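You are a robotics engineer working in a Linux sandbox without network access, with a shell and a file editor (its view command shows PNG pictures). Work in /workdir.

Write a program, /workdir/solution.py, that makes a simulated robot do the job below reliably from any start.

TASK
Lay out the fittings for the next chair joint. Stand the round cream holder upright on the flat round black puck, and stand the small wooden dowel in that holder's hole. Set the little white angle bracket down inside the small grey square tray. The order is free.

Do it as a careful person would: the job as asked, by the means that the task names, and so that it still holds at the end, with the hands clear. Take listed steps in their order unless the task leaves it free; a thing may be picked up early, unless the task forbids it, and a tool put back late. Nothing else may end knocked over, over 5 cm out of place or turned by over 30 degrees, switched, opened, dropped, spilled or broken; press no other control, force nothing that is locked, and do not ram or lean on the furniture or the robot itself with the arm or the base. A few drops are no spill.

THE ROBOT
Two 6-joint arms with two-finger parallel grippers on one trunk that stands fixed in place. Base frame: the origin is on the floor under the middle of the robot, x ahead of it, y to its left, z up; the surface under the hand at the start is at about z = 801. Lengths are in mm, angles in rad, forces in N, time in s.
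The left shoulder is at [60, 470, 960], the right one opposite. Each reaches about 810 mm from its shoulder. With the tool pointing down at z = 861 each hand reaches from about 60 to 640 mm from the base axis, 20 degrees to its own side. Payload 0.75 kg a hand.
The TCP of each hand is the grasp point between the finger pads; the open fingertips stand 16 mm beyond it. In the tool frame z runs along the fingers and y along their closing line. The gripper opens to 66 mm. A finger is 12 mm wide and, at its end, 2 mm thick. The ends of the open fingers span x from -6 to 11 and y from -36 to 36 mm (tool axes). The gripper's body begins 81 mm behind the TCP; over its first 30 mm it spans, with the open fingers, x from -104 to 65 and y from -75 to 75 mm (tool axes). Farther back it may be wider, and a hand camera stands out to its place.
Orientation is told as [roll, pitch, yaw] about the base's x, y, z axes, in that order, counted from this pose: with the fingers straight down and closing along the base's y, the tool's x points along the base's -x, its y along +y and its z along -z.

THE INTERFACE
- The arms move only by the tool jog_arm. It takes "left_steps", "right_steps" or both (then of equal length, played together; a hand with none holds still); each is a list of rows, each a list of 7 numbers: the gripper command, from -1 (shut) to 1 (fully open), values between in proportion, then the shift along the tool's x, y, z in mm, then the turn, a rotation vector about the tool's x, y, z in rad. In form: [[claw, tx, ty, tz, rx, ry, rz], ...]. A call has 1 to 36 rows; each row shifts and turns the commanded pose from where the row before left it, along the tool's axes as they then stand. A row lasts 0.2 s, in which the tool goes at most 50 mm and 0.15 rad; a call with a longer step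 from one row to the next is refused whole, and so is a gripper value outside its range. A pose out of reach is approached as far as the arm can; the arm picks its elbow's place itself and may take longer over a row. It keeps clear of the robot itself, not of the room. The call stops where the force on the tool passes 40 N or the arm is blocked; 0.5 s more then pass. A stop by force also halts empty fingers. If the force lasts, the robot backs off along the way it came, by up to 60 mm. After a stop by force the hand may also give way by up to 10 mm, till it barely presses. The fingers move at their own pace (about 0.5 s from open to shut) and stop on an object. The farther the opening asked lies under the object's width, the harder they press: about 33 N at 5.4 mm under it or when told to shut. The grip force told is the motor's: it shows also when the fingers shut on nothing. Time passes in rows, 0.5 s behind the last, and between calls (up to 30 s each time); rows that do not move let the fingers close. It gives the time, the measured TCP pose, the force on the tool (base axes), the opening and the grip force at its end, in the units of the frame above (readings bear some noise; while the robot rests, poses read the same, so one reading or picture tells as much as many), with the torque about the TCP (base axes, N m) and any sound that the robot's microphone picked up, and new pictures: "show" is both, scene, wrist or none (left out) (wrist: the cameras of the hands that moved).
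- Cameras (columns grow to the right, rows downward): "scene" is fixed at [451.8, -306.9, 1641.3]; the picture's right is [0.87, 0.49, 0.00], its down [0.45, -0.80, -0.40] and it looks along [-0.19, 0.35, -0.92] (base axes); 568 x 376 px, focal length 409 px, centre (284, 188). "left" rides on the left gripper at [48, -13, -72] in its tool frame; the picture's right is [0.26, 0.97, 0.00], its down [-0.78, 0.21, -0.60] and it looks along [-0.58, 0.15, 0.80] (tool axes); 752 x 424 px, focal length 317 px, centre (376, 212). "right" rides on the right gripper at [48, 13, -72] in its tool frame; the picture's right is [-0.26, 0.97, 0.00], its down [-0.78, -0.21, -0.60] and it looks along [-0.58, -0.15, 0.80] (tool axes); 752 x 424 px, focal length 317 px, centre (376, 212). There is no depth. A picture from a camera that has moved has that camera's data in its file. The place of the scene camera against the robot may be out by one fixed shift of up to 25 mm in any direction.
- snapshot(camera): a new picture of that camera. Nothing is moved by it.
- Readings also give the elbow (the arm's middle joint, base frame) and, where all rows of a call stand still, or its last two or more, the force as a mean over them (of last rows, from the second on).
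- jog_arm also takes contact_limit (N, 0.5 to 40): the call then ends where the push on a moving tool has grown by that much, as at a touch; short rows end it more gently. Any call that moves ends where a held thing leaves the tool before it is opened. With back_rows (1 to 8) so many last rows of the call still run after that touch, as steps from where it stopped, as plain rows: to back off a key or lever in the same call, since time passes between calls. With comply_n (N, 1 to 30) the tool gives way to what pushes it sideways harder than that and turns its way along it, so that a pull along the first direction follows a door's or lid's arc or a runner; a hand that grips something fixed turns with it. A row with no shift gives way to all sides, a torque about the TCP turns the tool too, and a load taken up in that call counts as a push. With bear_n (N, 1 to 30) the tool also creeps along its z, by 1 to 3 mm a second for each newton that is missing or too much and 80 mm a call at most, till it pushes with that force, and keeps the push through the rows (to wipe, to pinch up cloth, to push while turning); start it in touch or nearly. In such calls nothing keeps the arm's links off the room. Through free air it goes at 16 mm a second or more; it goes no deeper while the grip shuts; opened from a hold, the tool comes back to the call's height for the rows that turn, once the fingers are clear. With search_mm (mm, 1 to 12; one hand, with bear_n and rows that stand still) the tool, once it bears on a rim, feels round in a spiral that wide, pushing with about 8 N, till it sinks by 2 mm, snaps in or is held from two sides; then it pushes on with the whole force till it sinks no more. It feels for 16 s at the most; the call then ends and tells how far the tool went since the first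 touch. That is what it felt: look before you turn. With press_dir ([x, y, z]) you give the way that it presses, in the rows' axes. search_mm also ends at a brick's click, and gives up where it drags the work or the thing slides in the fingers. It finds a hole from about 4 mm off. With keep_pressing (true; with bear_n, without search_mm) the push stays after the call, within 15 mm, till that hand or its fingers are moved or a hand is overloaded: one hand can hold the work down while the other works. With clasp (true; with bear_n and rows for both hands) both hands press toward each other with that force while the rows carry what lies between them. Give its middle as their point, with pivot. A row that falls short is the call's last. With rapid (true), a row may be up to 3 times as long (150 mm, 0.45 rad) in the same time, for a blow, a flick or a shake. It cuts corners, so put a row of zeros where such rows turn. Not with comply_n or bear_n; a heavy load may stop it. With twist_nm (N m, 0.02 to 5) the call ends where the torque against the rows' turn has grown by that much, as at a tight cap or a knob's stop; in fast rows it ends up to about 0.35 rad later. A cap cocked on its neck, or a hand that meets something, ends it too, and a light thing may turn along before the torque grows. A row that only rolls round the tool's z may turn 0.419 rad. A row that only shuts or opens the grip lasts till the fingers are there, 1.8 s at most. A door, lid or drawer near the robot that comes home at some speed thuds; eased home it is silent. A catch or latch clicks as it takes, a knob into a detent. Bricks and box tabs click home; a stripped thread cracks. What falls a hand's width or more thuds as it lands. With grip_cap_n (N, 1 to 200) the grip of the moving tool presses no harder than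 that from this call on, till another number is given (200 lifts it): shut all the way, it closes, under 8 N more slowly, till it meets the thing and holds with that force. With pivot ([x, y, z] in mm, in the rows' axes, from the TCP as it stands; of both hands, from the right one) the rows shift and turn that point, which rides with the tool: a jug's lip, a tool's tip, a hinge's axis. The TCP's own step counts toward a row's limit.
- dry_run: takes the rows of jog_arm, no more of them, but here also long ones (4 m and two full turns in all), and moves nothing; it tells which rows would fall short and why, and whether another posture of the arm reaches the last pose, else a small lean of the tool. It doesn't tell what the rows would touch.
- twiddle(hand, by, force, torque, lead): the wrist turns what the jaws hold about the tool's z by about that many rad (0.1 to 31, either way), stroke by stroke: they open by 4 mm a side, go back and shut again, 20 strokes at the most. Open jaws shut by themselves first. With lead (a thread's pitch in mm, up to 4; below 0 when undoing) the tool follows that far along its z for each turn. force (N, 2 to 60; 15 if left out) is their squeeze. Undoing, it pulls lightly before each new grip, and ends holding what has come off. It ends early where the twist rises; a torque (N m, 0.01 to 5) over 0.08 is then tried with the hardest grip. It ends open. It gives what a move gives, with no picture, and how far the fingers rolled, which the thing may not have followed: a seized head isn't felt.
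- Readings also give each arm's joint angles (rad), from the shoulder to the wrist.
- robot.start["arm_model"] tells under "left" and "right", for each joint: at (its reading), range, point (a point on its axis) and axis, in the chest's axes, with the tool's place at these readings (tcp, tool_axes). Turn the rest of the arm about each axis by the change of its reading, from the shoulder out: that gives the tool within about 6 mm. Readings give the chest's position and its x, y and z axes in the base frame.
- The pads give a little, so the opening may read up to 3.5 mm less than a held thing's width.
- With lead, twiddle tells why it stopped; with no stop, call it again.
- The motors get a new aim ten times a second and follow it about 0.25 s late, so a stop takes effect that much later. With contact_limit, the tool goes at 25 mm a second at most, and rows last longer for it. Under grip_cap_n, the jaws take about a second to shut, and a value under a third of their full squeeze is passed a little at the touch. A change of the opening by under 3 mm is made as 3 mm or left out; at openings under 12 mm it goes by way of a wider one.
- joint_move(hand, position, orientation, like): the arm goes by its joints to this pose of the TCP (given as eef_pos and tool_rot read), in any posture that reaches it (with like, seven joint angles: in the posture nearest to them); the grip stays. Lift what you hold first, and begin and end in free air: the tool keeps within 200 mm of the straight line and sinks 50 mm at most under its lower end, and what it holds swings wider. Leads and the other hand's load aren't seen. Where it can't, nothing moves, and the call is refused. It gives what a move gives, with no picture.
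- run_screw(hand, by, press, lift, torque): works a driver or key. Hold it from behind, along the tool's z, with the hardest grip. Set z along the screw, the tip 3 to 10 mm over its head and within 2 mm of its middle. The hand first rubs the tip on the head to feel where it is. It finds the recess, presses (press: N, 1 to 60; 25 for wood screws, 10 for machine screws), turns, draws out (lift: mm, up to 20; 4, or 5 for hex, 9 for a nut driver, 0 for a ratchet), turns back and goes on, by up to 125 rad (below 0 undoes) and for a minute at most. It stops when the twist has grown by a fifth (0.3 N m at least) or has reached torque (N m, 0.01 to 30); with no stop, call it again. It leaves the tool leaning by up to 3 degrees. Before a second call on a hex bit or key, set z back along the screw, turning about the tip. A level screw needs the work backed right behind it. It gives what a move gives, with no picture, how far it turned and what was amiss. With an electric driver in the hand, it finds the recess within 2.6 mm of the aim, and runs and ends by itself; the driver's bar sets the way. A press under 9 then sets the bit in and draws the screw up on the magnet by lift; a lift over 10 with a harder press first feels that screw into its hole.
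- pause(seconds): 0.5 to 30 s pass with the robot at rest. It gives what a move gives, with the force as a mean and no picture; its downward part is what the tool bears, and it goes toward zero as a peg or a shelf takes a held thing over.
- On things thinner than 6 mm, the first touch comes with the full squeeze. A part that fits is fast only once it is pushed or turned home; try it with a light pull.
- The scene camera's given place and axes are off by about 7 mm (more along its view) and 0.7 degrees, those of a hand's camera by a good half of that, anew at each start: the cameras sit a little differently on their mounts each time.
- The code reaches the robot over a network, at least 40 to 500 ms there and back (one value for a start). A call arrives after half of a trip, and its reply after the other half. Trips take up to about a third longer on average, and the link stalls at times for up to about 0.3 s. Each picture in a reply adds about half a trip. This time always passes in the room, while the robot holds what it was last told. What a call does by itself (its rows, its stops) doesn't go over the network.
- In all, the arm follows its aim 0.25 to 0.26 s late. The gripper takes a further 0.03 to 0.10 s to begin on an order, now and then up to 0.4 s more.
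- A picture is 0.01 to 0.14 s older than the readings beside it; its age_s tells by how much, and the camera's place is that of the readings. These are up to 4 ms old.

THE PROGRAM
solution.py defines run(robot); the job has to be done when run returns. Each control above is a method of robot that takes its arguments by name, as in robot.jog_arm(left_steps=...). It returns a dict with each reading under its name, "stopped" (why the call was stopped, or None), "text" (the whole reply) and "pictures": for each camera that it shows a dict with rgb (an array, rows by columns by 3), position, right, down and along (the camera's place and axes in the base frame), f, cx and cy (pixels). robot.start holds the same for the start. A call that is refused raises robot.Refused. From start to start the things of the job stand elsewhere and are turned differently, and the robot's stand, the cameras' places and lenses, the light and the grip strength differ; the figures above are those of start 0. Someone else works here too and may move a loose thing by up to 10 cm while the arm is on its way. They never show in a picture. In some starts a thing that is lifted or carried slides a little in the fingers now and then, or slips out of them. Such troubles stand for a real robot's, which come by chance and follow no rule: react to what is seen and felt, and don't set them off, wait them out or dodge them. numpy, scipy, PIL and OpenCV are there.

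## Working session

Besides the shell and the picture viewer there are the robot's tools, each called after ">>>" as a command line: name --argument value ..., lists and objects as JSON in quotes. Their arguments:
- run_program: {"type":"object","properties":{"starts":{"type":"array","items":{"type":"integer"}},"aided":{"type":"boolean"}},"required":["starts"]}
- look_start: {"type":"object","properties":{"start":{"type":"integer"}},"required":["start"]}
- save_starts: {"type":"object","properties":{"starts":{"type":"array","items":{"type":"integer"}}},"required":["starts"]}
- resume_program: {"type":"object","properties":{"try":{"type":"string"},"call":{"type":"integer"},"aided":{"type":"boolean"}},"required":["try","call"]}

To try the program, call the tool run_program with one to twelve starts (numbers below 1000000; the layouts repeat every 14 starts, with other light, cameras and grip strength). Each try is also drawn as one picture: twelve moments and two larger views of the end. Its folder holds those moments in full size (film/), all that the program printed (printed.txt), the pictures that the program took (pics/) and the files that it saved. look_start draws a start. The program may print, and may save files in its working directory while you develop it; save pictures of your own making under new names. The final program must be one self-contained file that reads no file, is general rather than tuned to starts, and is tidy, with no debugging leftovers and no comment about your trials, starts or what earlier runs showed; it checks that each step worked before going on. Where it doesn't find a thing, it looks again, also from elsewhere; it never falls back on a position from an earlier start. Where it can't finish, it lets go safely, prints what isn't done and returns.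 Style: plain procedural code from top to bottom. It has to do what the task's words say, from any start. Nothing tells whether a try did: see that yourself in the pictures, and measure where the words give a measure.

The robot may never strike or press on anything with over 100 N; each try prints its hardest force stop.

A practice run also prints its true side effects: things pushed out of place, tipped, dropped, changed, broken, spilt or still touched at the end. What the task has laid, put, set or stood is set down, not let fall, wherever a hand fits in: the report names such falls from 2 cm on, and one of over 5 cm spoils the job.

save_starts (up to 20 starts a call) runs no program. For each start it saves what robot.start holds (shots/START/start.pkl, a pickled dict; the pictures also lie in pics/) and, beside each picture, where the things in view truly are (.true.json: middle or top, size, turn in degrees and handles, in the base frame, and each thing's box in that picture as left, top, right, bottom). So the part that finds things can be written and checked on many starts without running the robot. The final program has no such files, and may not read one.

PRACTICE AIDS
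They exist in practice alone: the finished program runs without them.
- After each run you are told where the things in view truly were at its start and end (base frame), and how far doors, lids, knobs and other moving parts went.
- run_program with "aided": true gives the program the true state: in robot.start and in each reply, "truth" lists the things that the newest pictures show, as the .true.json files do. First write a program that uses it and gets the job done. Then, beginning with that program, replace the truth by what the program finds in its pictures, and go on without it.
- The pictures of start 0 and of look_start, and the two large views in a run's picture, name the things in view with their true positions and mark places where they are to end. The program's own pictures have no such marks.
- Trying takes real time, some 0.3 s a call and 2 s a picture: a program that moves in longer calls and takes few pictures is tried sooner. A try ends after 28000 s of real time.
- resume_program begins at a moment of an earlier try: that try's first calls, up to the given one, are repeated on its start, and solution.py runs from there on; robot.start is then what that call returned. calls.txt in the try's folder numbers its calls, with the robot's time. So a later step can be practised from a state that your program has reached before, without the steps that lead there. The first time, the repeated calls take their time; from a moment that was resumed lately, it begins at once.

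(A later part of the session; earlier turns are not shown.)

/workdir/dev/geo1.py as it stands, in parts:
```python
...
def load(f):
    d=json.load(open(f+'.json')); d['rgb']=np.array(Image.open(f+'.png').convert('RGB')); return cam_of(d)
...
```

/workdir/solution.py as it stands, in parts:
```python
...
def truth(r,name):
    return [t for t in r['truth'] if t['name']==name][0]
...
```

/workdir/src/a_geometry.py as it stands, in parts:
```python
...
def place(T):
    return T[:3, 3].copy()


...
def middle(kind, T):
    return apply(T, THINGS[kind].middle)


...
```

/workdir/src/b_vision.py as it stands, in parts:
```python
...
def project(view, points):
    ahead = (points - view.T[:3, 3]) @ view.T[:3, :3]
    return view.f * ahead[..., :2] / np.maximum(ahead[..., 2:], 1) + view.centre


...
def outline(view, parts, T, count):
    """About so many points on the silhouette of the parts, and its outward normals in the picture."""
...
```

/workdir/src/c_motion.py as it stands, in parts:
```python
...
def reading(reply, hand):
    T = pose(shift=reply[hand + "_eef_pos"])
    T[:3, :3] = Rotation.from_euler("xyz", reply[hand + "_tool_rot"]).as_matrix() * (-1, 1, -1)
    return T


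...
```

```bash
cd /workdir; cat src/c_motion.py src/d_plan.py
```

```text
# ---------------------------------------------------------------- moving

UPPER_ARM, FOREARM, HAND = 305.9, 300.0, 200.0
# Usable ranges of waist, shoulder, elbow and the three wrist joints: short of the stops, of the
# stretched arm and of the straight wrist.
LOW = np.array([-2.0, -1.4, 0.40, -2.9, 0.25, -2.9])
HIGH = np.array([2.0, 1.35, 2.7, 2.9, 2.1, 2.9])
# How far friction makes each joint trail its command, turning forward and backward.
TRAIL = np.array([[2, 0, 6, 4, 4, 4], [-2, -28, -6, -4, -4, -4]]) / 1000
TRAIL_SPREAD = np.array([6, 25, 20, 10, 15, 8]) / 1000


def shoulder(hand):
    return np.array([60.0, 470.0 * SIDE[hand], 960.0])


def joints(hand, T):
    wrist = place(T) - HAND * T[:3, 2] - shoulder(hand)
    span = norm(wrist)
    elbow = np.arccos(np.clip((span ** 2 - UPPER_ARM ** 2 - FOREARM ** 2) / (2 * UPPER_ARM * FOREARM), -1, 1))
    upper = np.arccos(wrist[2] / span) - np.arctan2(FOREARM * np.sin(elbow), UPPER_ARM + FOREARM * np.cos(elbow))
    W = (about_z(heading(wrist)) @ about_y(upper + elbow)).T[:3, :3] @ T[:3, :3]
    return np.array([heading(wrist), upper, elbow, heading(W[:, 2]),
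                     np.arccos(np.clip(W[2, 2], -1, 1)), np.arctan2(W[2, 1], -W[2, 0])])


def forward(hand, q):
    T = pose(shift=shoulder(hand)) @ about_z(q[0]) @ about_y(q[1]) @ pose(shift=UP * UPPER_ARM)
    T = T @ about_y(q[2]) @ pose(shift=UP * FOREARM)
    return T @ about_z(q[3]) @ about_y(q[4]) @ about_z(q[5]) @ pose(shift=UP * HAND)


def reading(reply, hand):
    T = pose(shift=reply[hand + "_eef_pos"])
    T[:3, :3] = Rotation.from_euler("xyz", reply[hand + "_tool_rot"]).as_matrix() * (-1, 1, -1)
    return T


def tool(w, hand):
    """The tool's pose as read, with the tilt that its camera has found the reading to miss."""
    T = reading(w.reply, hand)
    return turned(T, w.arms[hand].tilt, place(T))


def opening(w, hand):
    return w.reply[hand + "_grip_width"]


def send(w, hand, rows):
    arm = w.arms[hand]
    for first in range(0, len(rows), 36):
        steps = [[arm.claw, *map(float, row)] for row in rows[first:first + 36]]
        w.reply = w.robot.jog_arm(**{hand + "_steps": steps})
        if w.reply["stopped"] or "out of reach" in w.reply["text"]:
            arm.aim = forward(hand, joints(hand, reading(w.reply, hand)) + arm.trail.mean(0))
            raise Trouble(f"the {hand} arm stopped: {w.reply['stopped'] or 'out of reach'}")


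def follow(w, hand, path, in_free_air=True):
    """Leads the tool along the poses, commanding each joint ahead by as much as it trails."""
    arm = w.arms[hand]
    here = joints(hand, reading(w.reply, hand))
    lead = np.clip(joints(hand, arm.aim) - here, arm.trail[1], arm.trail[0])
    sense, rows = np.zeros(6), []
    for T in path:
        q = joints(hand, turned(T, -arm.tilt, place(T)))
        moving = abs(q - here) > 0.0007
        sense, here = np.where(moving, np.sign(q - here), sense), np.where(moving, q, here)
        lead = np.select([sense > 0, sense < 0], arm.trail, lead)
        aim = forward(hand, q + lead)
        gap = inv(arm.aim) @ aim
        for left in range(1 + int(max(norm(place(gap)) / 45, norm(turn_of(gap)) / 0.14)), 0, -1):
            step = between(np.eye(4), inv(arm.aim) @ aim, 1 / left)
            rows.append(np.r_[place(step), turn_of(step)])
            arm.aim = arm.aim @ step
    send(w, hand, rows + [np.zeros(6)])
    if in_free_air:
        trail = joints(hand, arm.aim) - joints(hand, reading(w.reply, hand))
        arm.trail += 0.75 * (trail - arm.trail) * [sense > 0, sense < 0]
        arm.trail = np.sort(np.clip(arm.trail, TRAIL - TRAIL_SPREAD, TRAIL + TRAIL_SPREAD), 0)[::-1]


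def eased(rows):
    count = int(rows) + 1
    return (1 - np.cos(np.pi * np.arange(1, count + 1) / count)) / 2


def line(A, B, pace):
    step = inv(A) @ B
    return [between(A, B, s) for s in eased(max(norm(place(step)) / pace, norm(turn_of(step)) / 0.06))]


def move(w, hand, T, within=2.0, pace=8.0):
    """Moves straight to the pose, and corrects until the reading is that near it (sideways)."""
    for _ in range(8):
        follow(w, hand, line(tool(w, hand), T, pace))
        miss = place(T) - place(tool(w, hand))
        if norm(miss[:2]) < within and abs(miss[2]) < 1 + within:
            break


def ease(w, hand, shift):
    """A short, slow move that may end in touch; it isn't corrected, so the soft arm presses but lightly."""
    T = tool(w, hand)
    follow(w, hand, line(T, shifted(T, shift), 2.5), in_free_air=False)


def set_opening(w, hand, width):
    w.arms[hand].claw = float(np.clip(2 * width / OPEN - 1, -1, 1))
    send(w, hand, [np.zeros(6)])


def obstacles(w, skip=()):
    """Upright cylinders (middle, radius, top) around the things whose places are known."""
    for kind, T in w.at.items():
        if kind not in skip:
            points, centre = apply(T, THINGS[kind].points), middle(kind, T)
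            top = points[:, 2].max() + (20 if kind == "holder" and "dowel" not in w.at else 0)
            yield centre[:2], norm((points - centre)[:, :2], axis=1).max(), top


def ground_under(points, cylinders, margin):
    """The height of what lies under each point: the table, a thing, the robot's stand or the fixtures."""
    ground = np.where(on_bench(points), TABLE, np.where(points[:, 0] < BENCH[0, 0], TABLE + 45, TABLE + 130))
    for centre, radius, top in cylinders:
        ground = np.where(norm(points[:, :2] - centre, axis=1) < radius + margin, np.maximum(ground, top), ground)
    return ground


def travel(w, hand, goal):
    """Goes to a pose in free air by turning the joints evenly, just high enough to clear everything."""
    arm = w.arms[hand]
    arm.tilt = np.zeros(3)
    start = tool(w, hand)
    a, b = joints(hand, start), joints(hand, goal)
    rows = max(norm(place(goal) - place(start)) / 18, abs(b - a).max() / 0.08)
    shares = eased(max(rows, 2))
    path = [forward(hand, a + s * (b - a)) for s in shares]
    points = np.vstack(hand_points(round(opening(w, hand))))
    if arm.holds:
        points = np.vstack([points, apply(arm.grip, THINGS[arm.holds].points[::3])])
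    cylinders = list(obstacles(w, [arm.holds]))
    height = 20 + max(T[2, 3] + np.max(ground_under(P, cylinders, 25) - P[:, 2])
                      for T in [start] + path for P in [apply(T, points)])
    first, last = max(start[2, 3], height), max(goal[2, 3], height)
    if first > start[2, 3] + 3:
        move(w, hand, shifted(start, UP * (first - start[2, 3])), within=6)
    follow(w, hand, [shifted(T, UP * (first + s * (last - first) - T[2, 3])) for s, T in zip(shares, path)])
    move(w, hand, goal, within=4)


def park(w, hand):
    """Takes an empty hand out of the way and out of the scene camera's sight."""
    spot = shifted(leaning(0, 0), (255, 420 * SIDE[hand], 1085))
    if norm(place(spot) - place(tool(w, hand))) > 30:
        travel(w, hand, spot)


# ---------------------------------------------------------------- choosing postures

LENS = np.array([48.0, 0.0, -72.0])
PAD = np.array([3.7, 0.0, 11.0])
TIP_CORNERS = grid((-1.3, 8.7), [0], [16])
# Lines of sight in the tool's axes: between the open fingers, and past the tips of the shut ones.
BETWEEN = np.array([-0.38, 0.0, 0.925])
PAST = np.array([-0.24, 0.0, 0.971])


def facing(T, point, distance, sight=BETWEEN):
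    """The tool, turned as in T, placed so that its camera sees the point from that far."""
    return shifted(T, point - apply(T, LENS + distance * sight))


def backed_off(T, distance):
    return T @ pose(shift=-distance * BETWEEN)


def strain(hand, T, width, cylinders, floor=TABLE):
    """How awkward a pose is, by its nearness to the joints' limits and to things; inf if it won't do."""
    q = joints(hand, T)
    room = np.minimum(q - LOW, HIGH - q)
    if room.min() < 0:
        return np.inf
    tips, body = (apply(T, points) for points in hand_points(width))
    points = np.vstack([tips, body])
    gap = np.min(body[:, 2] - ground_under(body, (), 0)) + TABLE - min(floor, TABLE)
    for centre, radius, top in cylinders:
        gap = min(gap, np.maximum(norm(points[:, :2] - centre, axis=1) - radius, points[:, 2] - top).min())
    if gap < 2:
        return np.inf
    return np.exp(-room / 0.2).sum() + 4 * np.exp(-gap / 8) + 0.03 * abs(q[3])


def yaws_around(hand, point, step):
    return heading(point - shoulder(hand)) + np.arange(-90, 91, step) * DEG


def gripping(point, yaw, lean, tips):
    """The tool with its pads' middle over the point and its fingertips at that height."""
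    T = leaning(yaw, lean * DEG)
    return shifted(T, (point - apply(T, PAD)) * FLAT + UP * (tips - apply(T, TIP_CORNERS)[:, 2].min()))


def grips(w, hand, kind):
    """Ways to take a thing: the tool's pose, the thing's pose to go with it, its width there and a cost."""
    T = w.at[kind]
    foot = apply(T, THINGS[kind].points)[:, 2].min()
    if kind == "dowel":
        # By one end, leaning back, so that the free end can be turned to point down.
        for D, lean in product((T, T @ pose((np.pi, 0, 0), (0, 0, 40))), (-30, -22, -38)):
            yield gripping(apply(D, (0, 0, 31.5)), heading(D[:, 2]), lean, foot), D, 8, abs(lean + 30) / 30
    elif kind == "holder":
        # By the neck, leaning as much as the reach to the puck needs.
        for yaw, lean in product(yaws_around(hand, place(T), 15), range(15, 61, 5)):
            yield gripping(place(T), yaw, lean, foot + 17.5), T, 25, abs(lean - 30) / 60
    else:
        # By the faces of an upright leg, or across the ridge if it lies like a tent.
        point, across, width = [((-9.5, 0, 11), 0, 3), ((-9.5, 0, 13), 0, 3), ((-9, 0, 2), 1, 20)][w.way[kind]]
        for flip, lean in product((-1, 1), (0, 10, 20, 30)):
            yaw = heading(T[:, across]) + flip * 90 * DEG
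            tips = apply(T, THINGS[kind].points)[:, 2].max() - 10
            yield gripping(apply(T, point), yaw, lean, tips), T, width, abs(lean - 10) / 60


def seat(w, kind, yaw):
    """The pose in which the thing is let go; for the bracket the yaw counts from the tray's."""
    base = w.at[JOBS[kind].base]
    if kind == "bracket":
        T = about_z(heading(base[:, 0]) + yaw) @ THINGS[kind].rests[w.way[kind]]
        T = shifted(T, -middle(kind, T) * FLAT)
    else:
        T = about_z(yaw)
    return shifted(T, place(base) + UP * JOBS[kind].seat)


def aside(w, kind, T, side):
    """A pose beside and above the seat from which the hand sees the base past what it holds."""
    job = JOBS[kind]
    T = shifted(T, UP * (job.rim - job.seat + 22))
    centre = middle(job.base, w.at[job.base])
    distance = (apply(T, LENS) - centre)[2] / max(-(T[:3, :3] @ PAST)[2], 0.36)
    return facing(T, centre, np.clip(distance, 100, 220), PAST) @ pose(shift=(0, 52 * side, 0))


def puttings(w, hand, kind, grip, width, q):
    """Ways to set a held thing down, best first: cost, the seat's yaw, the tool's pose there and aside."""
    base = JOBS[kind].base
    cylinders, floor = list(obstacles(w, (kind, base))), w.at[base][2, 3]
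    yaws = np.arange(0, 360, 12) if kind != "bracket" else np.add.outer([0, 90, 180, 270], [0, -12, 12]).ravel()
    found = []
    for yaw in yaws * DEG:
        T = seat(w, kind, yaw) @ inv(grip)
        cost = strain(hand, T, width, cylinders, floor) + 0.1 * norm(joints(hand, T) - q)
        cost += 2 * abs(np.sin(2 * yaw)) * (kind == "bracket")
        for side in (-1, 1) if cost < np.inf else ():
            A = aside(w, kind, T, side)
            held = apply(A @ grip, THINGS[kind].points[::6])
            blocked = np.min(held[:, 2] - ground_under(held, cylinders, 12)) < 10
            more = 0.5 * min(strain(hand, A, width, cylinders, floor), 20) + 10 * blocked
            found.append((cost + more, yaw, T, A))
    return sorted(found, key=lambda entry: entry[0])


def plan_pick(w, kind, in_place=None):
    """The hand and grip that suit both the taking and the setting down."""
    cylinders = list(obstacles(w, ["puck", kind] if kind == "holder" and stacked(w) else [kind]))
    options = []
    for hand in SIDE:
        for T, D, width, cost in grips(w, hand, kind):
            wide = OPEN if kind == "holder" else width + 24
            cost += strain(hand, T, wide, cylinders, apply(D, THINGS[kind].points)[:, 2].min())
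            if cost < np.inf:
                look = facing(T, middle(kind, D), 190)
                cost += 0.5 * strain(hand, look, OPEN, cylinders)
                if hand == in_place and norm(turn_of(inv(look) @ tool(w, hand))) < 14 * DEG:
                    cost -= 0.8
                options.append(SimpleNamespace(cost=cost, hand=hand, T=T, D=D, width=width, wide=wide, look=look))
    best, least = None, np.inf
    for o in sorted(options, key=lambda o: o.cost):
        if o.cost < least:
            ways = puttings(w, o.hand, kind, inv(o.T) @ o.D, o.width, joints(o.hand, o.T))
            if ways and o.cost + ways[0][0] < least:
                best, least = o, o.cost + ways[0][0]
    if best is None:
        raise Trouble(f"no grip brings the {kind} to the {JOBS[kind].base}")
    return best


def stacked(w):
    return "puck" in w.at and norm((place(w.at["puck"]) - place(w.at["holder"]))[:2]) < 35


def viewpoints(w, hand, kind, leans, distances):
    """Poses from which an empty hand has a thing in plain sight, with their costs."""
    centre = middle(kind, w.at[kind])
    cylinders = list(obstacles(w))
    others = [c for c in cylinders if norm(c[0] - centre[:2]) > 20]
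    for yaw, lean, distance in product(yaws_around(hand, centre, 15), leans, distances):
        T = facing(leaning(yaw, lean * DEG), centre, distance)
        cost = strain(hand, T, OPEN, cylinders) + (distance - distances[0]) / 100 + abs(lean - leans[0]) / 40
        if cost < np.inf:
            sight = np.linspace(centre, apply(T, LENS), 30)[4:]
            yield cost + 1.5 * np.any(sight[:, 2] < ground_under(sight, others, 20) + 15), T


def plan_put(w, hand, kind):
    """The seat's yaw, the pose aside, and a pose from which the other hand watches at about a right angle."""
    arm, base = w.arms[hand], JOBS[kind].base
    width = round(opening(w, hand))
    posts = list(viewpoints(w, OTHER[hand], base, (40, 30, 48), (220, 260, 310, 370)))
    watcher, holder = np.vstack(hand_points(OPEN)), np.vstack(hand_points(width))
    centre = middle(base, w.at[base])
    best, least = None, np.inf
    for cost, yaw, T, A in puttings(w, hand, kind, arm.grip, width, joints(hand, tool(w, hand)))[:16]:
        tree, tree_aside = cKDTree(apply(T, holder)), cKDTree(apply(A, holder))
        for more, P in posts:
            angle = abs(np.angle(np.exp(1j * (heading(P[:, 1]) - heading(T[:, 1])))))
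            total = cost + more + 1.5 * (angle - 95 * DEG) ** 2
            if total < least:
                points = apply(P, watcher)
                gap = min(tree.query(points)[0].min(), tree_aside.query(points)[0].min())
                hidden = tree_aside.query(np.linspace(centre, apply(P, LENS), 20))[0].min() < 45
                total += 3 * hidden + 20 * np.exp(-gap / 15)
                if total < least and gap > 35:
                    best, least = SimpleNamespace(yaw=yaw, aside=A, post=P), total
    if best is None:
        raise Trouble(f"the {base} is out of reach with this grip")
    return best
```

```bash
cd /workdir; cat src/e_work.py; cat dev/ld.py
```

```text
# ---------------------------------------------------------------- looking

def look(w, camera):
    picture = w.robot.snapshot(camera=camera)["pictures"][camera]
    if camera == "scene":
        return make_view(picture, shifted(camera_pose(picture), w.scene_shift))
    T = tool(w, camera)
    return make_view(picture, T @ w.arms[camera].mount, T, opening(w, camera))


def level(w, hand, T, tilt):
    """Things stand upright, so a tilt that they seem to have is the hand's own. Gives T set upright."""
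    w.arms[hand].tilt = w.arms[hand].tilt - tilt
    return turned(T, -tilt, place(tool(w, hand)))


def note(w, kind, found, hand=None):
    """Keeps a thing's pose. A hand's sighting also tells how far the scene camera is out."""
    w.way[kind] = found.way
    w.at[kind] = level(w, hand, found.T, found.tilt) if hand else found.T
    if not hand:
        w.from_scene[kind] = middle(kind, found.T) - w.scene_shift
    elif kind in w.from_scene:
        offset = (middle(kind, w.at[kind]) - w.from_scene.pop(kind)) * FLAT
        if norm(offset) < 55:
            w.scene_offsets.append(offset)
            change = np.median(w.scene_offsets, 0) - w.scene_shift
            w.scene_shift = w.scene_shift + change
            for other in w.from_scene:
                w.at[other] = shifted(w.at[other], change)


def forget(w, kind):
    w.at.pop(kind, None)
    w.from_scene.pop(kind, None)


def survey(w):
    """Parks the hands and takes the rough places of all things from the scene camera."""
    for hand in SIDE:
        park(w, hand)
    view = look(w, "scene")
    for kind in THINGS:
        forget(w, kind)
        found = find(view, kind)
        if found:
            note(w, kind, found)
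            if kind in ("holder", "dowel"):
                view = covered(view, THINGS[kind].parts, found.T, 1)


def without_others(w, view, kind):
    """The view without the holder, part of which could be taken for the dowel or the bracket."""
    if kind in ("dowel", "bracket") and "holder" in w.at and "holder" not in w.from_scene:
        return covered(view, THINGS["holder"].parts, w.at["holder"])
    return view


def search(w, kind):
    """Looks over the bench with the hands' cameras for a thing that the scene camera doesn't show."""
    for hand, (x, y) in product(SIDE, ((330, 60), (520, 30), (520, 260), (330, 280))):
        spot = np.array([x, y * SIDE[hand], TABLE])
        park(w, OTHER[hand])
        travel(w, hand, facing(leaning(heading(spot - shoulder(hand)), 10 * DEG), spot, 330))
        found = find(without_others(w, look(w, hand), kind), kind)
        if found:
            return note(w, kind, found, hand)
    raise Trouble(f"the {kind} is nowhere to be seen")


def spot(w, hand, view, kind):
    """Finds a thing in a hand's view, where it was last seen or wherever it has been moved to nearby."""
    near = middle(kind, w.at[kind])
    found = find(view, kind, near) or find(view, kind, near, 140)
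    if found:
        note(w, kind, found, hand)
    return found


def inspect(w, kind, leans):
    """A close look at a thing, if need be from several sides. Gives the view and the thing as found in it."""
    for attempt in range(2):
        if attempt or kind not in w.at:
            search(w, kind)
        options = [(cost, hand, T) for hand in SIDE for cost, T in viewpoints(w, hand, kind, leans, (190, 240, 300))]
        for _ in range(2):
            if options:
                _, hand, T = min(options, key=lambda option: option[0])
                park(w, OTHER[hand])
                travel(w, hand, T)
                view = look(w, hand)
                found = spot(w, hand, view, kind)
                if found:
                    return altered(view, T=turned(view.T, -found.tilt, place(tool(w, hand))))
                options = [o for o in options if norm(turn_of(inv(T) @ o[2])) > 40 * DEG]
    raise Trouble(f"the {kind} can't be made out")


def dowel_in_holder(w, view):
    holder = w.at["holder"]
    view = altered(covered(view, THINGS["holder"].parts, holder), floor=holder[2, 3] + 35)
    across = np.arange(-3, 3.1, 0.5)
    score, shift = match(view, "dowel", THINGS["dowel"].parts, shifted(holder, UP * 14),
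                         grid(across, across, range(-2, 23)), 1.2, least=0.25)
    return score > 0.6 and shift[2] < 6


def holder_on_puck(w, view):
    """Whether the puck shows under the holder and is centred on it; notes its place if it shows."""
    view = covered(view, THINGS["holder"].parts, w.at["holder"], 2)
    under, across = shifted(w.at["holder"], UP * -14), np.arange(-20, 20.1, 0.8)
    score, shift = match(view, "puck", THINGS["puck"].parts, under, grid(across, across, [0]), 1.3, least=0.3)
    if score > 0.6:
        forget(w, "puck")
        w.at["puck"] = shifted(under, shift)
    return score > 0.6 and norm(shift) < 4.5


def bracket_in_tray(w, view):
    tray = w.at["tray"]
    found = find(view, "bracket", place(tray), 30)
    if not found:
        return False
    lens, centre = place(view.T), middle("bracket", found.T)
    height = tray[2, 3] + JOBS["bracket"].seat + middle("bracket", THINGS["bracket"].rests[found.way])[2]
    centre = lens + (centre - lens) * (height - lens[2]) / (centre[2] - lens[2])
    return np.all(abs(apply(inv(tray), centre)[:2]) < (8, 10))


def next_job(w):
    """Looks at the work as it stands, and names the first thing that is not yet in its place."""
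    survey(w)
    view = inspect(w, "holder", (40, 32, 48))
    done = {"dowel": dowel_in_holder(w, view), "holder": holder_on_puck(w, view), "bracket": False}
    if done["dowel"]:
        forget(w, "dowel")
    if all((done["dowel"], done["holder"])):
        done["bracket"] = bracket_in_tray(w, inspect(w, "tray", (0, 10, 20)))
    w.undone = [kind for kind in JOBS if not done[kind]]
    return w.undone[0] if w.undone else None


# ---------------------------------------------------------------- taking and setting down

def approach(w, kind):
    """Brings a hand to where it sees the thing and can go straight in to grip it."""
    hand = None
    for _ in range(5):
        plan = plan_pick(w, kind, hand)
        if plan.hand == hand:
            away = inv(plan.look) @ tool(w, hand)
            if norm(turn_of(away)) < 14 * DEG and norm(place(away)) < 60:
                return plan
        hand = plan.hand
        park(w, OTHER[hand])
        travel(w, hand, plan.look)
        if not spot(w, hand, without_others(w, look(w, hand), kind), kind):
            raise Trouble(f"the {kind} is not where it was seen")
    raise Trouble(f"the {kind}'s pose stays unclear")


def check_held(w, hand):
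    arm = w.arms[hand]
    if abs(opening(w, hand) - arm.width + 1) > (1.7 if arm.width < 5 else 4):
        raise Trouble(f"the {arm.holds} is not in the fingers")


def pick(w, kind):
    """Takes a thing, correcting by the hand's camera on the way in. Gives the hand that holds it."""
    plan = approach(w, kind)
    hand, arm = plan.hand, w.arms[plan.hand]
    grip, w.at[kind] = inv(plan.T) @ plan.D, plan.D
    touches = kind == "dowel"
    move(w, hand, backed_off(plan.T, 55))
    set_opening(w, hand, plan.wide)
    for distance in (14, 5 if touches else 1, None, None, None):
        found = refine(look(w, hand), kind, w.at[kind], 9, least=0.5, tilt=1.5)
        if found.score < THINGS[kind].sure - 0.15:
            raise Trouble(f"the {kind} has moved")
        w.at[kind] = level(w, hand, found.T, found.tilt * (not touches))
        goal = w.at[kind] @ inv(grip)
        miss = place(backed_off(goal, 5 if touches else 1)) - place(tool(w, hand))
        if distance is None and norm(miss[:2]) < 1.3 and abs(miss[2]) < 2.5:
            break
        move(w, hand, backed_off(goal, distance or (5 if touches else 1)), within=0.8, pace=5)
    if touches:
        ease(w, hand, place(goal) - place(tool(w, hand)) - UP * 3)
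    set_opening(w, hand, plan.width + 7)
    set_opening(w, hand, 0)
    arm.holds, arm.grip, arm.width, arm.taken = kind, grip, plan.width, w.at[kind]
    check_held(w, hand)
    move(w, hand, shifted(tool(w, hand), UP * 22), within=6, pace=4)
    check_held(w, hand)
    return hand


def held_unknown(w, hand):
    """The held thing's pose: it can slide and turn between the pads, but hardly across them."""
    T = tool(w, hand)
    return unknown(T @ w.arms[hand].grip, apply(T, PAD), (2.5, 0.4, 2.5), (0.7, 4, 0.7), T)


def watch(w, hand, kind, link):
    """Measures the held thing and its base in both hands' pictures; link is the watching camera's pose
    against the base. Gives the link anew."""
    arm, job = w.arms[hand], JOBS[kind]
    T, B = tool(w, hand), w.at[job.base]
    held = held_unknown(w, hand)
    base = unknown(B, place(B), 4, (1, 1, 3))
    camera = unknown(B @ link, place(B), 8, 1.5)
    own = look(w, hand)
    side = covered(altered(look(w, OTHER[hand]), T=camera.T), fingers(opening(w, hand)), T)
    seen = []
    for view, moves in ((own, None), (side, camera)):
        seen.append(sighting(altered(view, floor=B[2, 3] + job.rim + 1), kind, held, 7, 0.35, moves))
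        seen.append(sighting(covered(view, THINGS[kind].parts, held.T, 4), job.base, base, 6, 0.25, moves))
    fit(seen, [held, base, camera])
    if seen[3].score < 0.5:
        raise Trouble(f"the {job.base} has moved")
    if max(seen[0].score, seen[2].score) < 0.5:
        raise Trouble(f"the {kind} has shifted in the fingers")
    arm.grip = inv(T) @ held.T
    w.at[job.base] = level(w, hand, base.T, base.change[3:] * FLAT)
    return inv(base.T) @ camera.T


def come_beside(w, hand, kind):
    """Carries the held thing to beside its base and finds that base, wherever it stands by then."""
    base = JOBS[kind].base
    for _ in range(4):
        plan, expected = plan_put(w, hand, kind), place(w.at[base])
        travel(w, hand, plan.aside)
        check_held(w, hand)
        view, held = look(w, hand), held_unknown(w, hand)
        fit([sighting(view, kind, held, 9, 0.4)], [held])
        w.arms[hand].grip = inv(tool(w, hand)) @ held.T
        if spot(w, hand, covered(view, THINGS[kind].parts, held.T), base):
            if norm((place(w.at[base]) - expected)[:2]) < 25:
                return plan
        else:
            found = find(look(w, "scene"), base, expected, 140)
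            if not found:
                break
            note(w, base, found)
    raise Trouble(f"the {base} is not where it was seen")


def post_watcher(w, hand, base, post):
    """Brings the watching hand to its post. Gives its camera's pose against the base."""
    travel(w, hand, post)
    view = look(w, hand)
    found = find(view, base, place(w.at[base]))
    if not found:
        raise Trouble(f"the {hand} hand can't see the {base}")
    period = THINGS[base].period
    yaw = heading(w.at[base][:, 0]) - heading(found.T[:, 0])
    return inv(found.T @ about_z(np.round(yaw / period) * period if period else yaw)) @ view.T


def put(w, hand, kind):
    """Centres the held thing over its base, lowers it to its seat and lets go."""
    arm, job = w.arms[hand], JOBS[kind]
    plan = come_beside(w, hand, kind)
    link = post_watcher(w, OTHER[hand], job.base, plan.post)
    depth = job.rim - job.seat
    move(w, hand, shifted(seat(w, kind, plan.yaw) @ inv(arm.grip), UP * (depth + 13)), within=1)
    for _ in range(20):
        check_held(w, hand)
        link = watch(w, hand, kind, link)
        T, goal = tool(w, hand), seat(w, kind, plan.yaw)
        held = T @ arm.grip
        miss = place(goal) - place(held)
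        off, height, turn = norm(miss[:2]), -miss[2], turn_of(goal @ inv(held))
        entered = height < depth - 3 or height < 1.5
        if entered and off < 2.5 * job.play and height < 1.5:
            return release(w, hand)
        if off > job.play * (2.5 if entered else 1) or height > depth + 7:
            T = turned(T, turn * (norm(turn) > 2 * DEG), place(held))
            move(w, hand, shifted(T, miss + UP * (depth + 4)), within=0.6 * job.play, pace=4)
        else:
            ease(w, hand, miss * FLAT * entered - UP * min(height + 1.5, 11))
    raise Trouble(f"the {kind} won't go to its seat")


def release(w, hand):
    arm = w.arms[hand]
    kind, arm.holds = arm.holds, None
    forget(w, kind)
    w.at[kind] = tool(w, hand) @ arm.grip
    set_opening(w, hand, arm.width + 6)
    if kind == "holder":
        set_opening(w, hand, arm.width + 24)
    move(w, hand, shifted(tool(w, hand), UP * 40), within=8, pace=5)
    set_opening(w, hand, OPEN)


def let_go(w):
    """Sets a thing that is still held back where it was taken from, and opens and raises the hands."""
    for hand, arm in w.arms.items():
        if arm.holds and opening(w, hand) > 0.4 * arm.width:
            park(w, OTHER[hand])
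            back = arm.taken @ inv(arm.grip)
            travel(w, hand, shifted(back, UP * 20))
            move(w, hand, shifted(back, UP * 8))
            ease(w, hand, UP * -11)
            release(w, hand)
        arm.holds = None
        if opening(w, hand) < OPEN - 3:
            move(w, hand, shifted(tool(w, hand), UP * 30), within=8)
            set_opening(w, hand, OPEN)


def run(robot):
    start = robot.start
    w = SimpleNamespace(robot=robot, reply=start, arms={}, at={}, way={}, from_scene={}, scene_offsets=[],
                        scene_shift=np.zeros(3), undone=list(JOBS))
    for hand in SIDE:
        T = reading(start, hand)
        w.arms[hand] = SimpleNamespace(aim=T, claw=1.0, trail=TRAIL.copy(), tilt=np.zeros(3), holds=None,
                                       mount=find_mount(start["pictures"][hand], T, opening(w, hand)))
    for _ in range(12):
        try:
            let_go(w)
            kind = next_job(w)
            if kind is None:
                break
            for needed in (kind, JOBS[kind].base):
                if needed not in w.at:
                    search(w, needed)
            put(w, pick(w, kind), kind)
        except (Trouble, robot.Refused) as trouble:
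            print(f"Trying again: {trouble}.")
    let_go(w)
    for hand in SIDE:
        park(w, hand)
    for kind in w.undone:
        print(f"Not done: {JOBS[kind].words}.")
import glob,pickle,json,time,sys
from PIL import Image, ImageDraw
for f in sorted(glob.glob('/workdir/src/[a-y]_*.py')): exec(compile(open(f).read(),f,'exec'))
np.set_printoptions(linewidth=200,suppress=True,precision=2)
NAMES={'dowel holder 1':'holder','locating puck':'puck','wooden dowel':'dowel','seat bracket':'bracket','bracket tray':'tray'}
def rd(r,h):
    T=pose(shift=r[h+'_eef_pos']); T[:3,:3]=Rotation.from_euler('xyz',r[h+'_tool_rot']).as_matrix()@np.diag([-1.,1,-1]); return T
def overlay(rgb,view,items,sc=1,gain=1,mask=False):
    im=cv2.resize(np.clip(rgb*float(gain),0,255).astype(np.uint8),None,fx=sc,fy=sc,interpolation=cv2.INTER_CUBIC)
    if mask:
        m=cv2.resize(view.free,None,fx=sc,fy=sc,interpolation=cv2.INTER_NEAREST)<.5; im[m]=im[m]*[.8,.8,1]+[0,0,0]; e=cv2.Canny(m.astype(np.uint8)*255,50,100)>0; im[e]=(0,120,255)
    for parts,T,col in items:
        P,N=outline(view,parts,T,200)
        for u in (project(view,P)+.5)*sc:
            if 0<=u[0]<im.shape[1] and 0<=u[1]<im.shape[0]: im[int(u[1]),int(u[0])]=col
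    return im
def sheet(ims,cols,out='/workdir/m.png'):
    h=max(i.shape[0] for i in ims);w=max(i.shape[1] for i in ims); W=np.zeros((h*(-(-len(ims)//cols)),w*cols,3),np.uint8)
    for k,i in enumerate(ims): W[k//cols*h:k//cols*h+i.shape[0],k%cols*w:k%cols*w+i.shape[1]]=i
    Image.fromarray(W).save(out)
def label(im,t): cv2.putText(im,t,(3,12),0,.42,(0,255,0),1); return im
def truth_of(s,cam='scene'): return {NAMES[t['name']]:t for t in json.load(open(f'/workdir/shots/{s}/pics/000_{cam}.true.json'))['things'] if t['name'] in NAMES}
```

```bash
cd /workdir; cat solution.py | head -80; cat dev/t_plan.py dev/t_scene.py dev/t_mount.py; cat runs/005_start8/calls.txt | head -20; ls runs/005_start8 runs/005_start8/pics | head -40
```

```text
import numpy as np, pickle, os
from scipy.spatial.transform import Rotation as Rot
R0=np.diag([-1.,1,-1])
def rpy(r): return Rot.from_euler('xyz',r).as_matrix()@R0
LOG=[]
class S: pass
def pose(r,h): return np.array(r[h+'_eef_pos'],float), rpy(r[h+'_tool_rot'])
def init(robot):
    S.robot=robot; S.last=robot.start; S.cmd={h:pose(robot.start,h) for h in('left','right')}; S.grip={'left':1.,'right':1.}
    LOG.clear(); LOG.append(dict(tag='start',r=robot.start))
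def goto(h,p,R,tag='',show=None,step=40,astep=.14,hold=0,grip=None,**kw):
    p0,Ra=S.cmd[h]; p=np.array(p,float)
    if grip is not None: S.grip[h]=grip
    rv=Rot.from_matrix(Ra.T@R).as_rotvec()
    n=int(max(1,np.ceil(np.linalg.norm(p-p0)/step),np.ceil(np.linalg.norm(rv)/astep)))
    rows=[];Rc=Ra
    for i in range(n):
        rows.append([S.grip[h],*(Rc.T@(p-p0)/n),*(rv/n)]); Rc=Rc@Rot.from_rotvec(rv/n).as_matrix()
    rows+=[[S.grip[h],0,0,0,0,0,0]]*hold
    rows=[[float(x) for x in r] for r in rows]
    if show: kw['show']=show
    r=S.robot.jog_arm(**{h+'_steps':rows},**kw); S.last=r; S.cmd[h]=(p,R)
    pm,Rm=pose(r,h)
    print(f"{tag:10s} {h[0]} t={r['clock']:.1f} cmd",p.round(1),'err',(pm-p).round(1),'rerr',np.degrees(Rot.from_matrix(Rm@R.T).as_rotvec()).round(1),'F',r[h+'_contact_force'],'w',r[h+'_grip_width'],r[h+'_finger_force'],r['stopped'] or '')
    LOG.append(dict(tag=tag,r=r,h=h,cmd=(p,R)))
    return r
def snap(c,tag=''):
    r=S.robot.snapshot(camera=c); LOG.append(dict(tag=tag,r=r)); return r
def save(): pickle.dump(LOG,open('log.pkl','wb'))
def truth(r,name):
    return [t for t in r['truth'] if t['name']==name][0]
def pause(h,s=.5,tag='pause'):
    r=S.robot.pause(seconds=s); p,R=S.cmd[h]; pm,Rm=pose(r,h); S.last=r
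    print(f"{tag:10s} {h[0]} t={r['clock']:.1f} cmd",p.round(1),'err',(pm-p).round(1),'rerr',np.degrees(Rot.from_matrix(Rm@R.T).as_rotvec()).round(1),'F',r[h+'_contact_force'],'w',r[h+'_grip_width'],r[h+'_finger_force'],r['stopped'] or '')
    LOG.append(dict(tag=tag,r=r,h=h,cmd=(p,R))); return r
def Rz(a): c,s=np.cos(a),np.sin(a); return np.array([[c,-s,0],[s,c,0],[0,0,1.]])
def Ry(a): c,s=np.cos(a),np.sin(a); return np.array([[c,0,s],[0,1.,0],[-s,0,c]])
SG={'left':-1,'right':1}
def tilt(yaw,phi): return Rz(yaw)@Ry(np.pi-phi)
def aik(h,p,R):
    s=SG[h]; w=np.array(p)-200*R[:,2]-[60,-470*s,960]
    r=np.hypot(*w[:2]); d=np.linalg.norm(w); U,F=305.9,300.
    if d>U+F-1: return []
    hd=np.arctan2(w[1],w[0]); up=np.arctan2(r,w[2])-np.arccos((U*U+d*d-F*F)/(2*U*d)); fo=np.arctan2(r,w[2])+np.arccos((F*F+d*d-U*U)/(2*F*d))
    W=(Rz(hd)@Ry(fo)).T@R; out=[]
    for k in (1,-1):
        b=k*np.arccos(np.clip(W[2,2],-1,1)); a=np.arctan2(k*W[1,2],k*W[0,2]); c=np.arctan2(k*W[2,1],-k*W[2,0])
        out.append(np.array([s*hd,up-.197,0,fo-up+.197,s*a,b,s*c]))
    return out
def jmove(h,p,R,tag='jm',k=None):
    sols=aik(h,p,R); cur=np.array(S.last[h+'_joint angles'])
    q=min(sols,key=lambda q:np.abs(q-cur).sum()) if k is None else sols[k]
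    t0=S.last['clock']
    r=S.robot.joint_move(hand=h,position=[float(x) for x in p],orientation=[float(x) for x in Rot.from_matrix(R@R0).as_euler('xyz')],like=[float(x) for x in q])
    S.last=r; S.cmd[h]=(np.array(p,float),R); pm,Rm=pose(r,h)
    print(f"{tag:10s} {h[0]} dt={r['clock']-t0:.1f} cmd",np.round(p,1),'err',(pm-p).round(1),'rerr',np.degrees(Rot.from_matrix(Rm@R.T).as_rotvec()).round(1),'q',q.round(2),r[h+'_joint angles'],r['stopped'] or '')
    LOG.append(dict(tag=tag,r=r,h=h,cmd=S.cmd[h])); return r
def head(h,p): return np.arctan2(p[1]+470*SG[h],p[0]-60)
def run(robot):
    init(robot); T={t['name']:np.array(t.get('centre',t.get('top'))) for t in robot.start['truth']}
    d=np.radians
    H=T['dowel holder 1']; 
    def side(h,P,yaw,phi,back,z,tag):
        R=tilt(yaw,phi); p=np.r_[P[:2]-back*np.array([np.cos(yaw),np.sin(yaw)]),z]
        jmove(h,p+[0,0,70],R); goto(h,p,R,tag,step=12,show='wrist'); return p,R
    jmove('right',[250,-330,1050],tilt(0,0))
    h='left'
    for g in [1,.5,0,-.33,-.75,-1,1]:
        goto(h,*S.cmd[h],'fing',grip=g,hold=2,show='wrist')
    p,R=side(h,H,head(h,H)+d(40),d(55),10,870,'holder')
    # observer
    y=head('right',H); Rr=tilt(y,d(35)); pr=np.r_[H[:2]-190*np.array([np.cos(y),np.sin(y)]),900]
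    jmove('right',pr+[0,0,70],Rr); goto('right',pr,Rr,'obs',step=12,show='both')
    goto('right',pr+[0,0,30],tilt(y,d(60)),'obs',step=12,show='wrist')
    goto('right',pr+[0,0,100],Rr,'obs',step=12)
    jmove('right',[250,-330,1050],tilt(0,0))
    goto(h,p+[0,0,-25],R,'holder',step=5,show='wrist')
    goto(h,p+[0,0,100],R,'up',step=20)
    D=T['wooden dowel']; R=tilt(np.pi-.001,d(-30))
    jmove(h,[D[0],D[1],950],R); goto(h,[D[0],D[1],880],R,'dowel',step=12,show='both'); goto(h,[D[0],D[1],835],R,'dowel',step=6,show='wrist')
from ld import *
def world(s,hand0=None):
    r=dict(pickle.load(open(f'../shots/{s}/start.pkl','rb')))
    w=SimpleNamespace(reply=r,arms={h:SimpleNamespace(tilt=np.zeros(3),holds=None) for h in SIDE},at={},way={},from_scene={})
    for k,t in truth_of(s).items():
        yaw=t['yaw']*DEG+(np.pi/2 if k=='dowel' else 0); w.at[k]=shifted(about_z(yaw)@THINGS[k].rests[0],[*t['centre'][:2],801]); w.way[k]=0
    return w
def desc(h,T): 
    q=joints(h,T); z=T[:3,2]; yaw=heading(T[:,1])-np.pi/2; lean=np.arctan2(z[:2]@[np.cos(yaw),np.sin(yaw)],-z[2])
    return f"{h[0]} yaw {np.angle(np.exp(1j*yaw))/DEG:4.0f} lean {lean/DEG:3.0f} q {q.round(1)}"
def setpose(w,h,T,wd):
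    w.reply[h+'_eef_pos']=place(T); w.reply[h+'_tool_rot']=Rotation.from_matrix(T[:3,:3]*(-1,1,-1)).as_euler('xyz'); w.reply[h+'_grip_width']=wd
if __name__=='__main__':
  for s in range(14):
    w=world(s); print('layout',s)
    for k in JOBS:
        t=time.time(); p=plan_pick(w,k); t1=time.time(); a=w.arms[p.hand]; a.grip=inv(p.T)@p.D; setpose(w,p.hand,p.T,p.width)
        u=plan_put(w,p.hand,k); T=seat(w,k,u.yaw)@inv(a.grip); o=OTHER[p.hand]
        print(f"  {k:7s} {t1-t:.1f}+{time.time()-t1:.1f}s c={p.cost:.1f}",desc(p.hand,p.T),'->',desc(p.hand,T),'| post',desc(o,u.post)[:20],int(norm(apply(u.post,LENS)-place(T))),(place(u.aside)-place(T)).round())
        if k=='dowel': del w.at[k]
        else: w.at[k]=seat(w,k,u.yaw)
from ld import *
res={k:[] for k in THINGS}; bad=[]
for s in range(int(sys.argv[1]),int(sys.argv[2])):
    r=pickle.load(open(f'../shots/{s}/start.pkl','rb')); p=r['pictures']['scene']; v=make_view(p,camera_pose(p)); tr=truth_of(s)
    for k in THINGS:
        t=time.time(); f=find(v,k); dt=time.time()-t
        tt=tr.get(k) or truth_of(s%14).get(k)
        if f is None: print(s,k,'none',k in tr); d=np.array([99,99]); 
        else:
            d=middle(k,f.T)[:2]-tt['centre'][:2]; res[k].append([f.score,norm(d),dt,f.way])
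        if f is None or norm(d)>30 or f.score<.7:
            if f: print(s,k,'score',round(f.score,2),d,'visible',k in tr,f.way)
            im=overlay(p['rgb'],v,[(THINGS[k].parts,f.T,(255,0,0))] if f else [],sc=3,gain=1.3)
            for c in ([tt['centre']]+([middle(k,f.T)] if f and norm(d)>30 else [])):
                u=(project(v,np.array(c,float))*3).astype(int).clip(0,[1700,1120]); bad.append(label(np.pad(im,((100,100),(100,100),(0,0)))[u[1]:u[1]+200,u[0]:u[0]+200].copy(),f'{s} {k} {f.score if f else 0:.2f}'))
for k in res: print(k); print(np.percentile(res[k],[0,5,50,95,100],axis=0))
if bad: sheet(bad[:60],10)
from ld import *
A=[];ims=[]
for s in range(60):
    r=pickle.load(open(f'../shots/{s}/start.pkl','rb'))
    for h in SIDE:
        p=r['pictures'][h]; tool=rd(r,h); t=time.time(); sc,m=find_mount(p,tool,r[h+'_grip_width']); m0=inv(tool)@camera_pose(p); d=inv(m0)@m
        A.append([s,sc,*place(d),*turn_of(d)/DEG,time.time()-t,*(place(m)*[1,SIDE[h],1]),*(place(m0)*[1,SIDE[h],1])])
        v=make_view(p,tool@m,tool,r[h+'_grip_width']); ims.append((sc,label(overlay(p['rgb'],v,[(finger_tips(r[h+'_grip_width']),tool,(255,0,0))],gain=1.5,mask=True),f'{s} {h} {sc:.2f}')))
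A=np.array(A); print(np.percentile(A,[0,5,50,95,100],axis=0)); print(A[A[:,1].argsort()[:8]])
ims.sort(key=lambda e:e[0]); sheet([i[1] for i in ims[:5]+ims[60:61]],3)
1 1.5 s joint_move
2 2.6 s jog_arm
3 4.0 s jog_arm
4 5.4 s jog_arm
5 7.0 s jog_arm
6 8.4 s jog_arm
7 9.8 s jog_arm
8 11.4 s jog_arm
9 13.6 s joint_move
10 15.3 s jog_arm
11 17.3 s joint_move
12 19.1 s jog_arm
13 20.5 s jog_arm
14 22.3 s jog_arm
15 24.1 s joint_move
16 25.7 s jog_arm
17 27.7 s jog_arm
18 31.0 s joint_move
19 32.7 s jog_arm
20 35.0 s jog_arm
runs/005_start8:
calls.txt
film
film.png
log.pkl
pics
printed.txt
solution.py

runs/005_start8/pics:
000_left.json
000_left.png
000_right.json
000_right.png
000_scene.json
000_scene.png
002_left.json
002_left.png
003_left.json
003_left.png
004_left.json
004_left.png
006_left.json
006_left.png
007_left.json
007_left.png
008_left.json
008_left.png
009_left.json
009_left.png
012_left.json
012_left.png
015_right.json
015_right.png
015_scene.json
015_scene.png
016_right.json
016_right.png
020_left.json
020_left.png
```

```bash
cd /workdir; cat > src/z_dev.py <<'EOF'


# ================================================================ DEV
import pickle as _pk, time as _tm, traceback as _tb, sys as _sys
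np.set_printoptions(linewidth=200, suppress=True, precision=1)
_N = {'dowel holder 1': 'holder', 'locating puck': 'puck', 'wooden dowel': 'dowel', 'seat bracket': 'bracket', 'bracket tray': 'tray'}
_D = SimpleNamespace(n=0, calls=0, truth={}, w=None, k=0, depth=0, log=[])


def _caller(skip=('send', 'follow', 'move', '_w', '<lambda>', 'ease', 'call')):
    f = _sys._getframe(2); out = []
    while f:
        n = f.f_code.co_name
        if not n.startswith('_') and n not in ('<module>',): out.append(n)
        if n == 'run': break
        f = f.f_back
    return '<'.join(out[:4])


class _Robot:
    def __init__(s, r): s.r = r; s.start = r.start; s.Refused = r.Refused
    def __getattr__(s, name):
        def _call(**kw):
            r = getattr(s.r, name)(**kw); _D.calls += 1
            for t in r.get('truth') or []:
                if t['name'] in _N: _D.truth[_N[t['name']]] = t
            if name == 'snapshot':
                _D.picture = r['pictures'][kw['camera']]; _D.truth_now = {_N[t['name']]: t for t in r.get('truth') or [] if t['name'] in _N}
            if name == 'jog_arm':
                h = 'left' if 'left_steps' in kw else 'right'
                T = reading(r, h); a = _D.w.arms[h]
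                print(f"   #{_D.calls} t={r['clock']:.0f} {h[0]} {len(kw[h + '_steps']):2d} p", place(T), 'aim-p', place(a.aim) - place(T), 'F', np.array(r[h + '_contact_force']),
                      'w', r[h + '_grip_width'], r['stopped'] or '', _caller(), *( [r['text'][-300:]] if r['stopped'] or 'reach' in r['text'] or 'heard' in r['text'] or 'sound' in r['text'].lower() else []))
            return r
        return _call


_make_view = make_view
def make_view(picture, T, tool=None, opening=0):
    v = _make_view(picture, T, tool, opening); v.rgb = picture['rgb']; v.id = _D.calls; v.tool = tool; v.opening = opening
    return v


_look = look
def look(w, camera):
    v = _look(w, camera); v.cam = camera
    _D.log.append(dict(call=_D.calls, cam=camera, T=v.T, tool=v.tool, opening=v.opening, f=v.f, centre=v.centre, truth=_D.truth_now, at=dict(w.at), who=_caller(),
                       reply={k: x for k, x in w.reply.items() if k not in ('pictures', 'text')}, arms={h: dict(vars(a)) for h, a in w.arms.items()}))
    return v


def _draw(view, items, text):
    sc = 2
    g = 110 / max(np.percentile(view.rgb, 70), 20)
    im = cv2.resize(np.clip(view.rgb * min(g, 1.6), 0, 255).astype(np.uint8), None, fx=sc, fy=sc, interpolation=cv2.INTER_CUBIC)
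    e = cv2.Canny((cv2.resize(view.free, None, fx=sc, fy=sc, interpolation=cv2.INTER_NEAREST) < .5).astype(np.uint8) * 255, 50, 100) > 0
    im[e] = (0, 120, 255)
    cs = []
    for v, parts, T, col in items:
        P, N = outline(v, parts, T, 140)
        if len(P) == 0: continue
        U = (project(v, P) + .5) * sc; cs.append(U)
        for u in U.astype(int):
            if 0 <= u[0] < im.shape[1] and 0 <= u[1] < im.shape[0]: im[u[1]:u[1] + 1, u[0]:u[0] + 2] = col
    if cs:
        U = np.vstack(cs); c = ((U.min(0) + U.max(0)) / 2).astype(int).clip(250, [im.shape[1] - 250, im.shape[0] - 250])
        im = im[c[1] - 250:c[1] + 250, c[0] - 250:c[0] + 250].copy()
    else:
        im = cv2.resize(im, (500, 282))
    cv2.putText(im, text, (3, 14), 0, .5, (0, 255, 0), 1)
    _D.k += 1
    cv2.imwrite(f'o_{view.id:03d}_{_D.k:03d}.png', im[..., ::-1])


def _err(kind, T):
    t = _D.truth.get(kind)
    return f"true {np.array(t['centre'])} err {middle(kind, T) - t['centre']}" if t and 'centre' in t else ''


_find = find
def find(view, kind, near=None, reach=50):
    _D.depth += 1; t = _tm.process_time()
    f = _find(view, kind, near, reach)
    _D.depth -= 1
    print(f"  find #{view.id} {getattr(view, 'cam', '')} {kind} {_tm.process_time() - t:.1f}s", *([f"{f.score:.2f} way {f.way}", middle(kind, f.T), 'tilt', f.tilt / DEG, _err(kind, f.T)] if f else ['NONE']), _caller())
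    if view.close: _draw(view, [(view, THINGS[kind].parts, f.T, (255, 0, 0))] if f else [], f"{view.id} find {kind} {f.score if f else 0:.2f}")
    return f


_fit = fit
def fit(sightings, unknowns):
    _fit(sightings, unknowns)
    if _D.depth == 0:
        print(f"  fit", *[f"#{s.view.id} {s.kind} {s.score:.2f}" for s in sightings], '|', *[f"{u.change[:3]}{u.change[3:] / DEG}" for u in unknowns], _caller())
        bodies = {s.kind: s.body.T for s in sightings if s.kind in THINGS}
        for k, T in bodies.items(): print('      ', k, middle(k, T), _err(k, T))
        for i in sorted({s.view.id for s in sightings}):
            ss = [s for s in sightings if s.view.id == i]
            _draw(ss[0].view, [(s.view, s.parts, s.body.T, c) for s, c in zip(ss, ((255, 0, 0), (0, 255, 0)))], f"{i} fit " + ' '.join(f"{s.kind} {s.score:.2f}" for s in ss))


def _trace(name):
    f = globals()[name]
    def _w(*a, **k):
        if a and isinstance(a[0], SimpleNamespace) and hasattr(a[0], 'arms'): _D.w = a[0]
        if name not in ('let_go',): print(f"> {name}", *[x for x in a if isinstance(x, str)])
        r = f(*a, **k)
        if isinstance(r, (bool, np.bool_, str)) or name == 'next_job': print(f"< {name} = {r}")
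        return r
    globals()[name] = _w
for _n in 'let_go next_job search inspect dowel_in_holder holder_on_puck bracket_in_tray pick put release come_beside post_watcher'.split(): _trace(_n)

_run = run
def run(robot):
    try:
        _run(_Robot(robot))
    except Exception:
        print(_tb.format_exc())
    finally:
        _pk.dump(_D.log, open('log.pkl', 'wb'))
        print('calls', _D.calls, 'cpu', round(_tm.process_time()))
EOF
cat > build.sh <<'EOF'
#!/bin/sh
cd /workdir
if [ "$1" = final ]; then cat src/[a-y]_*.py > solution.py; else cat src/[a-z]_*.py > solution.py; fi
python3 -c "import ast;ast.parse(open('solution.py').read())"; wc -l solution.py
EOF
chmod +x build.sh; sed -i 's/for _ in range(12):/for _ in range(4):/' src/e_work.py; ./build.sh; cat dev/mont.py; python3 - <<'EOF'
import json
print(json.load(open('/workdir/shots/0/pics/000_scene.true.json'))['things'][:12])
EOF
```

```text
1185 solution.py
import sys
from PIL import Image, ImageDraw
def mont(files,out,cols=3,crop=None,scale=1):
    ims=[Image.open(f).convert('RGB') for f in files]
    if crop: ims=[i.crop(crop) for i in ims]
    if scale!=1: ims=[i.resize((int(i.width*scale),int(i.height*scale)),Image.BICUBIC) for i in ims]
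    w=max(i.width for i in ims);h=max(i.height for i in ims)
    W=Image.new('RGB',(w*cols,h*((len(ims)+cols-1)//cols)))
    for k,i in enumerate(ims):
        ImageDraw.Draw(i).text((3,3),'/'.join(files[k].split('/')[-3::2]),fill=(0,255,0))
        W.paste(i,(w*(k%cols),h*(k//cols)))
    W.save(out)
if __name__=='__main__':
    mont(sys.argv[1:],'/workdir/m.png')
[{'name': 'dowel holder 1', 'centre': [322.0, 64.0, 819.0], 'size': [43.0, 42.0, 35.0], 'yaw': -50.0, 'tilt': 0, 'foot_top_z': [801.0, 836.0], 'box': [314, 178, 334, 199]}, {'name': 'locating puck', 'centre': [520.0, -93.0, 808.0], 'size': [47.0, 47.0, 14.0], 'yaw': -9.0, 'tilt': 0, 'foot_top_z': [801.0, 815.0], 'box': [364, 282, 388, 307]}, {'name': 'wooden dowel', 'centre': [380.0, 150.0, 805.0], 'size': [8.0, 8.0, 40.0], 'yaw': -90.0, 'tilt': 90, 'foot_top_z': [801.0, 809.0], 'box': [355, 165, 372, 176]}, {'name': 'hole of dowel holder 1', 'top': [322.0, 64.0, 815.0], 'size': [10.0, 10.0], 'yaw': -50.0}, {'name': 'seat bracket', 'centre': [362.0, -256.0, 812.0], 'size': [22.0, 20.0, 22.0], 'yaw': -108.0, 'tilt': 0, 'foot_top_z': [801.0, 823.0], 'box': [260, 320, 275, 336]}, {'name': 'bracket nest', 'top': [441.0, -238.0, 806.0], 'size': [34.0, 38.0], 'yaw': -15.0}, {'name': 'bracket tray', 'centre': [441.0, -238.0, 809.0], 'size': [46.0, 50.0, 16.0], 'yaw': -15.0, 'tilt': 0, 'foot_top_z': [801.0, 817.0], 'box': [291, 323, 325, 359]}]
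```

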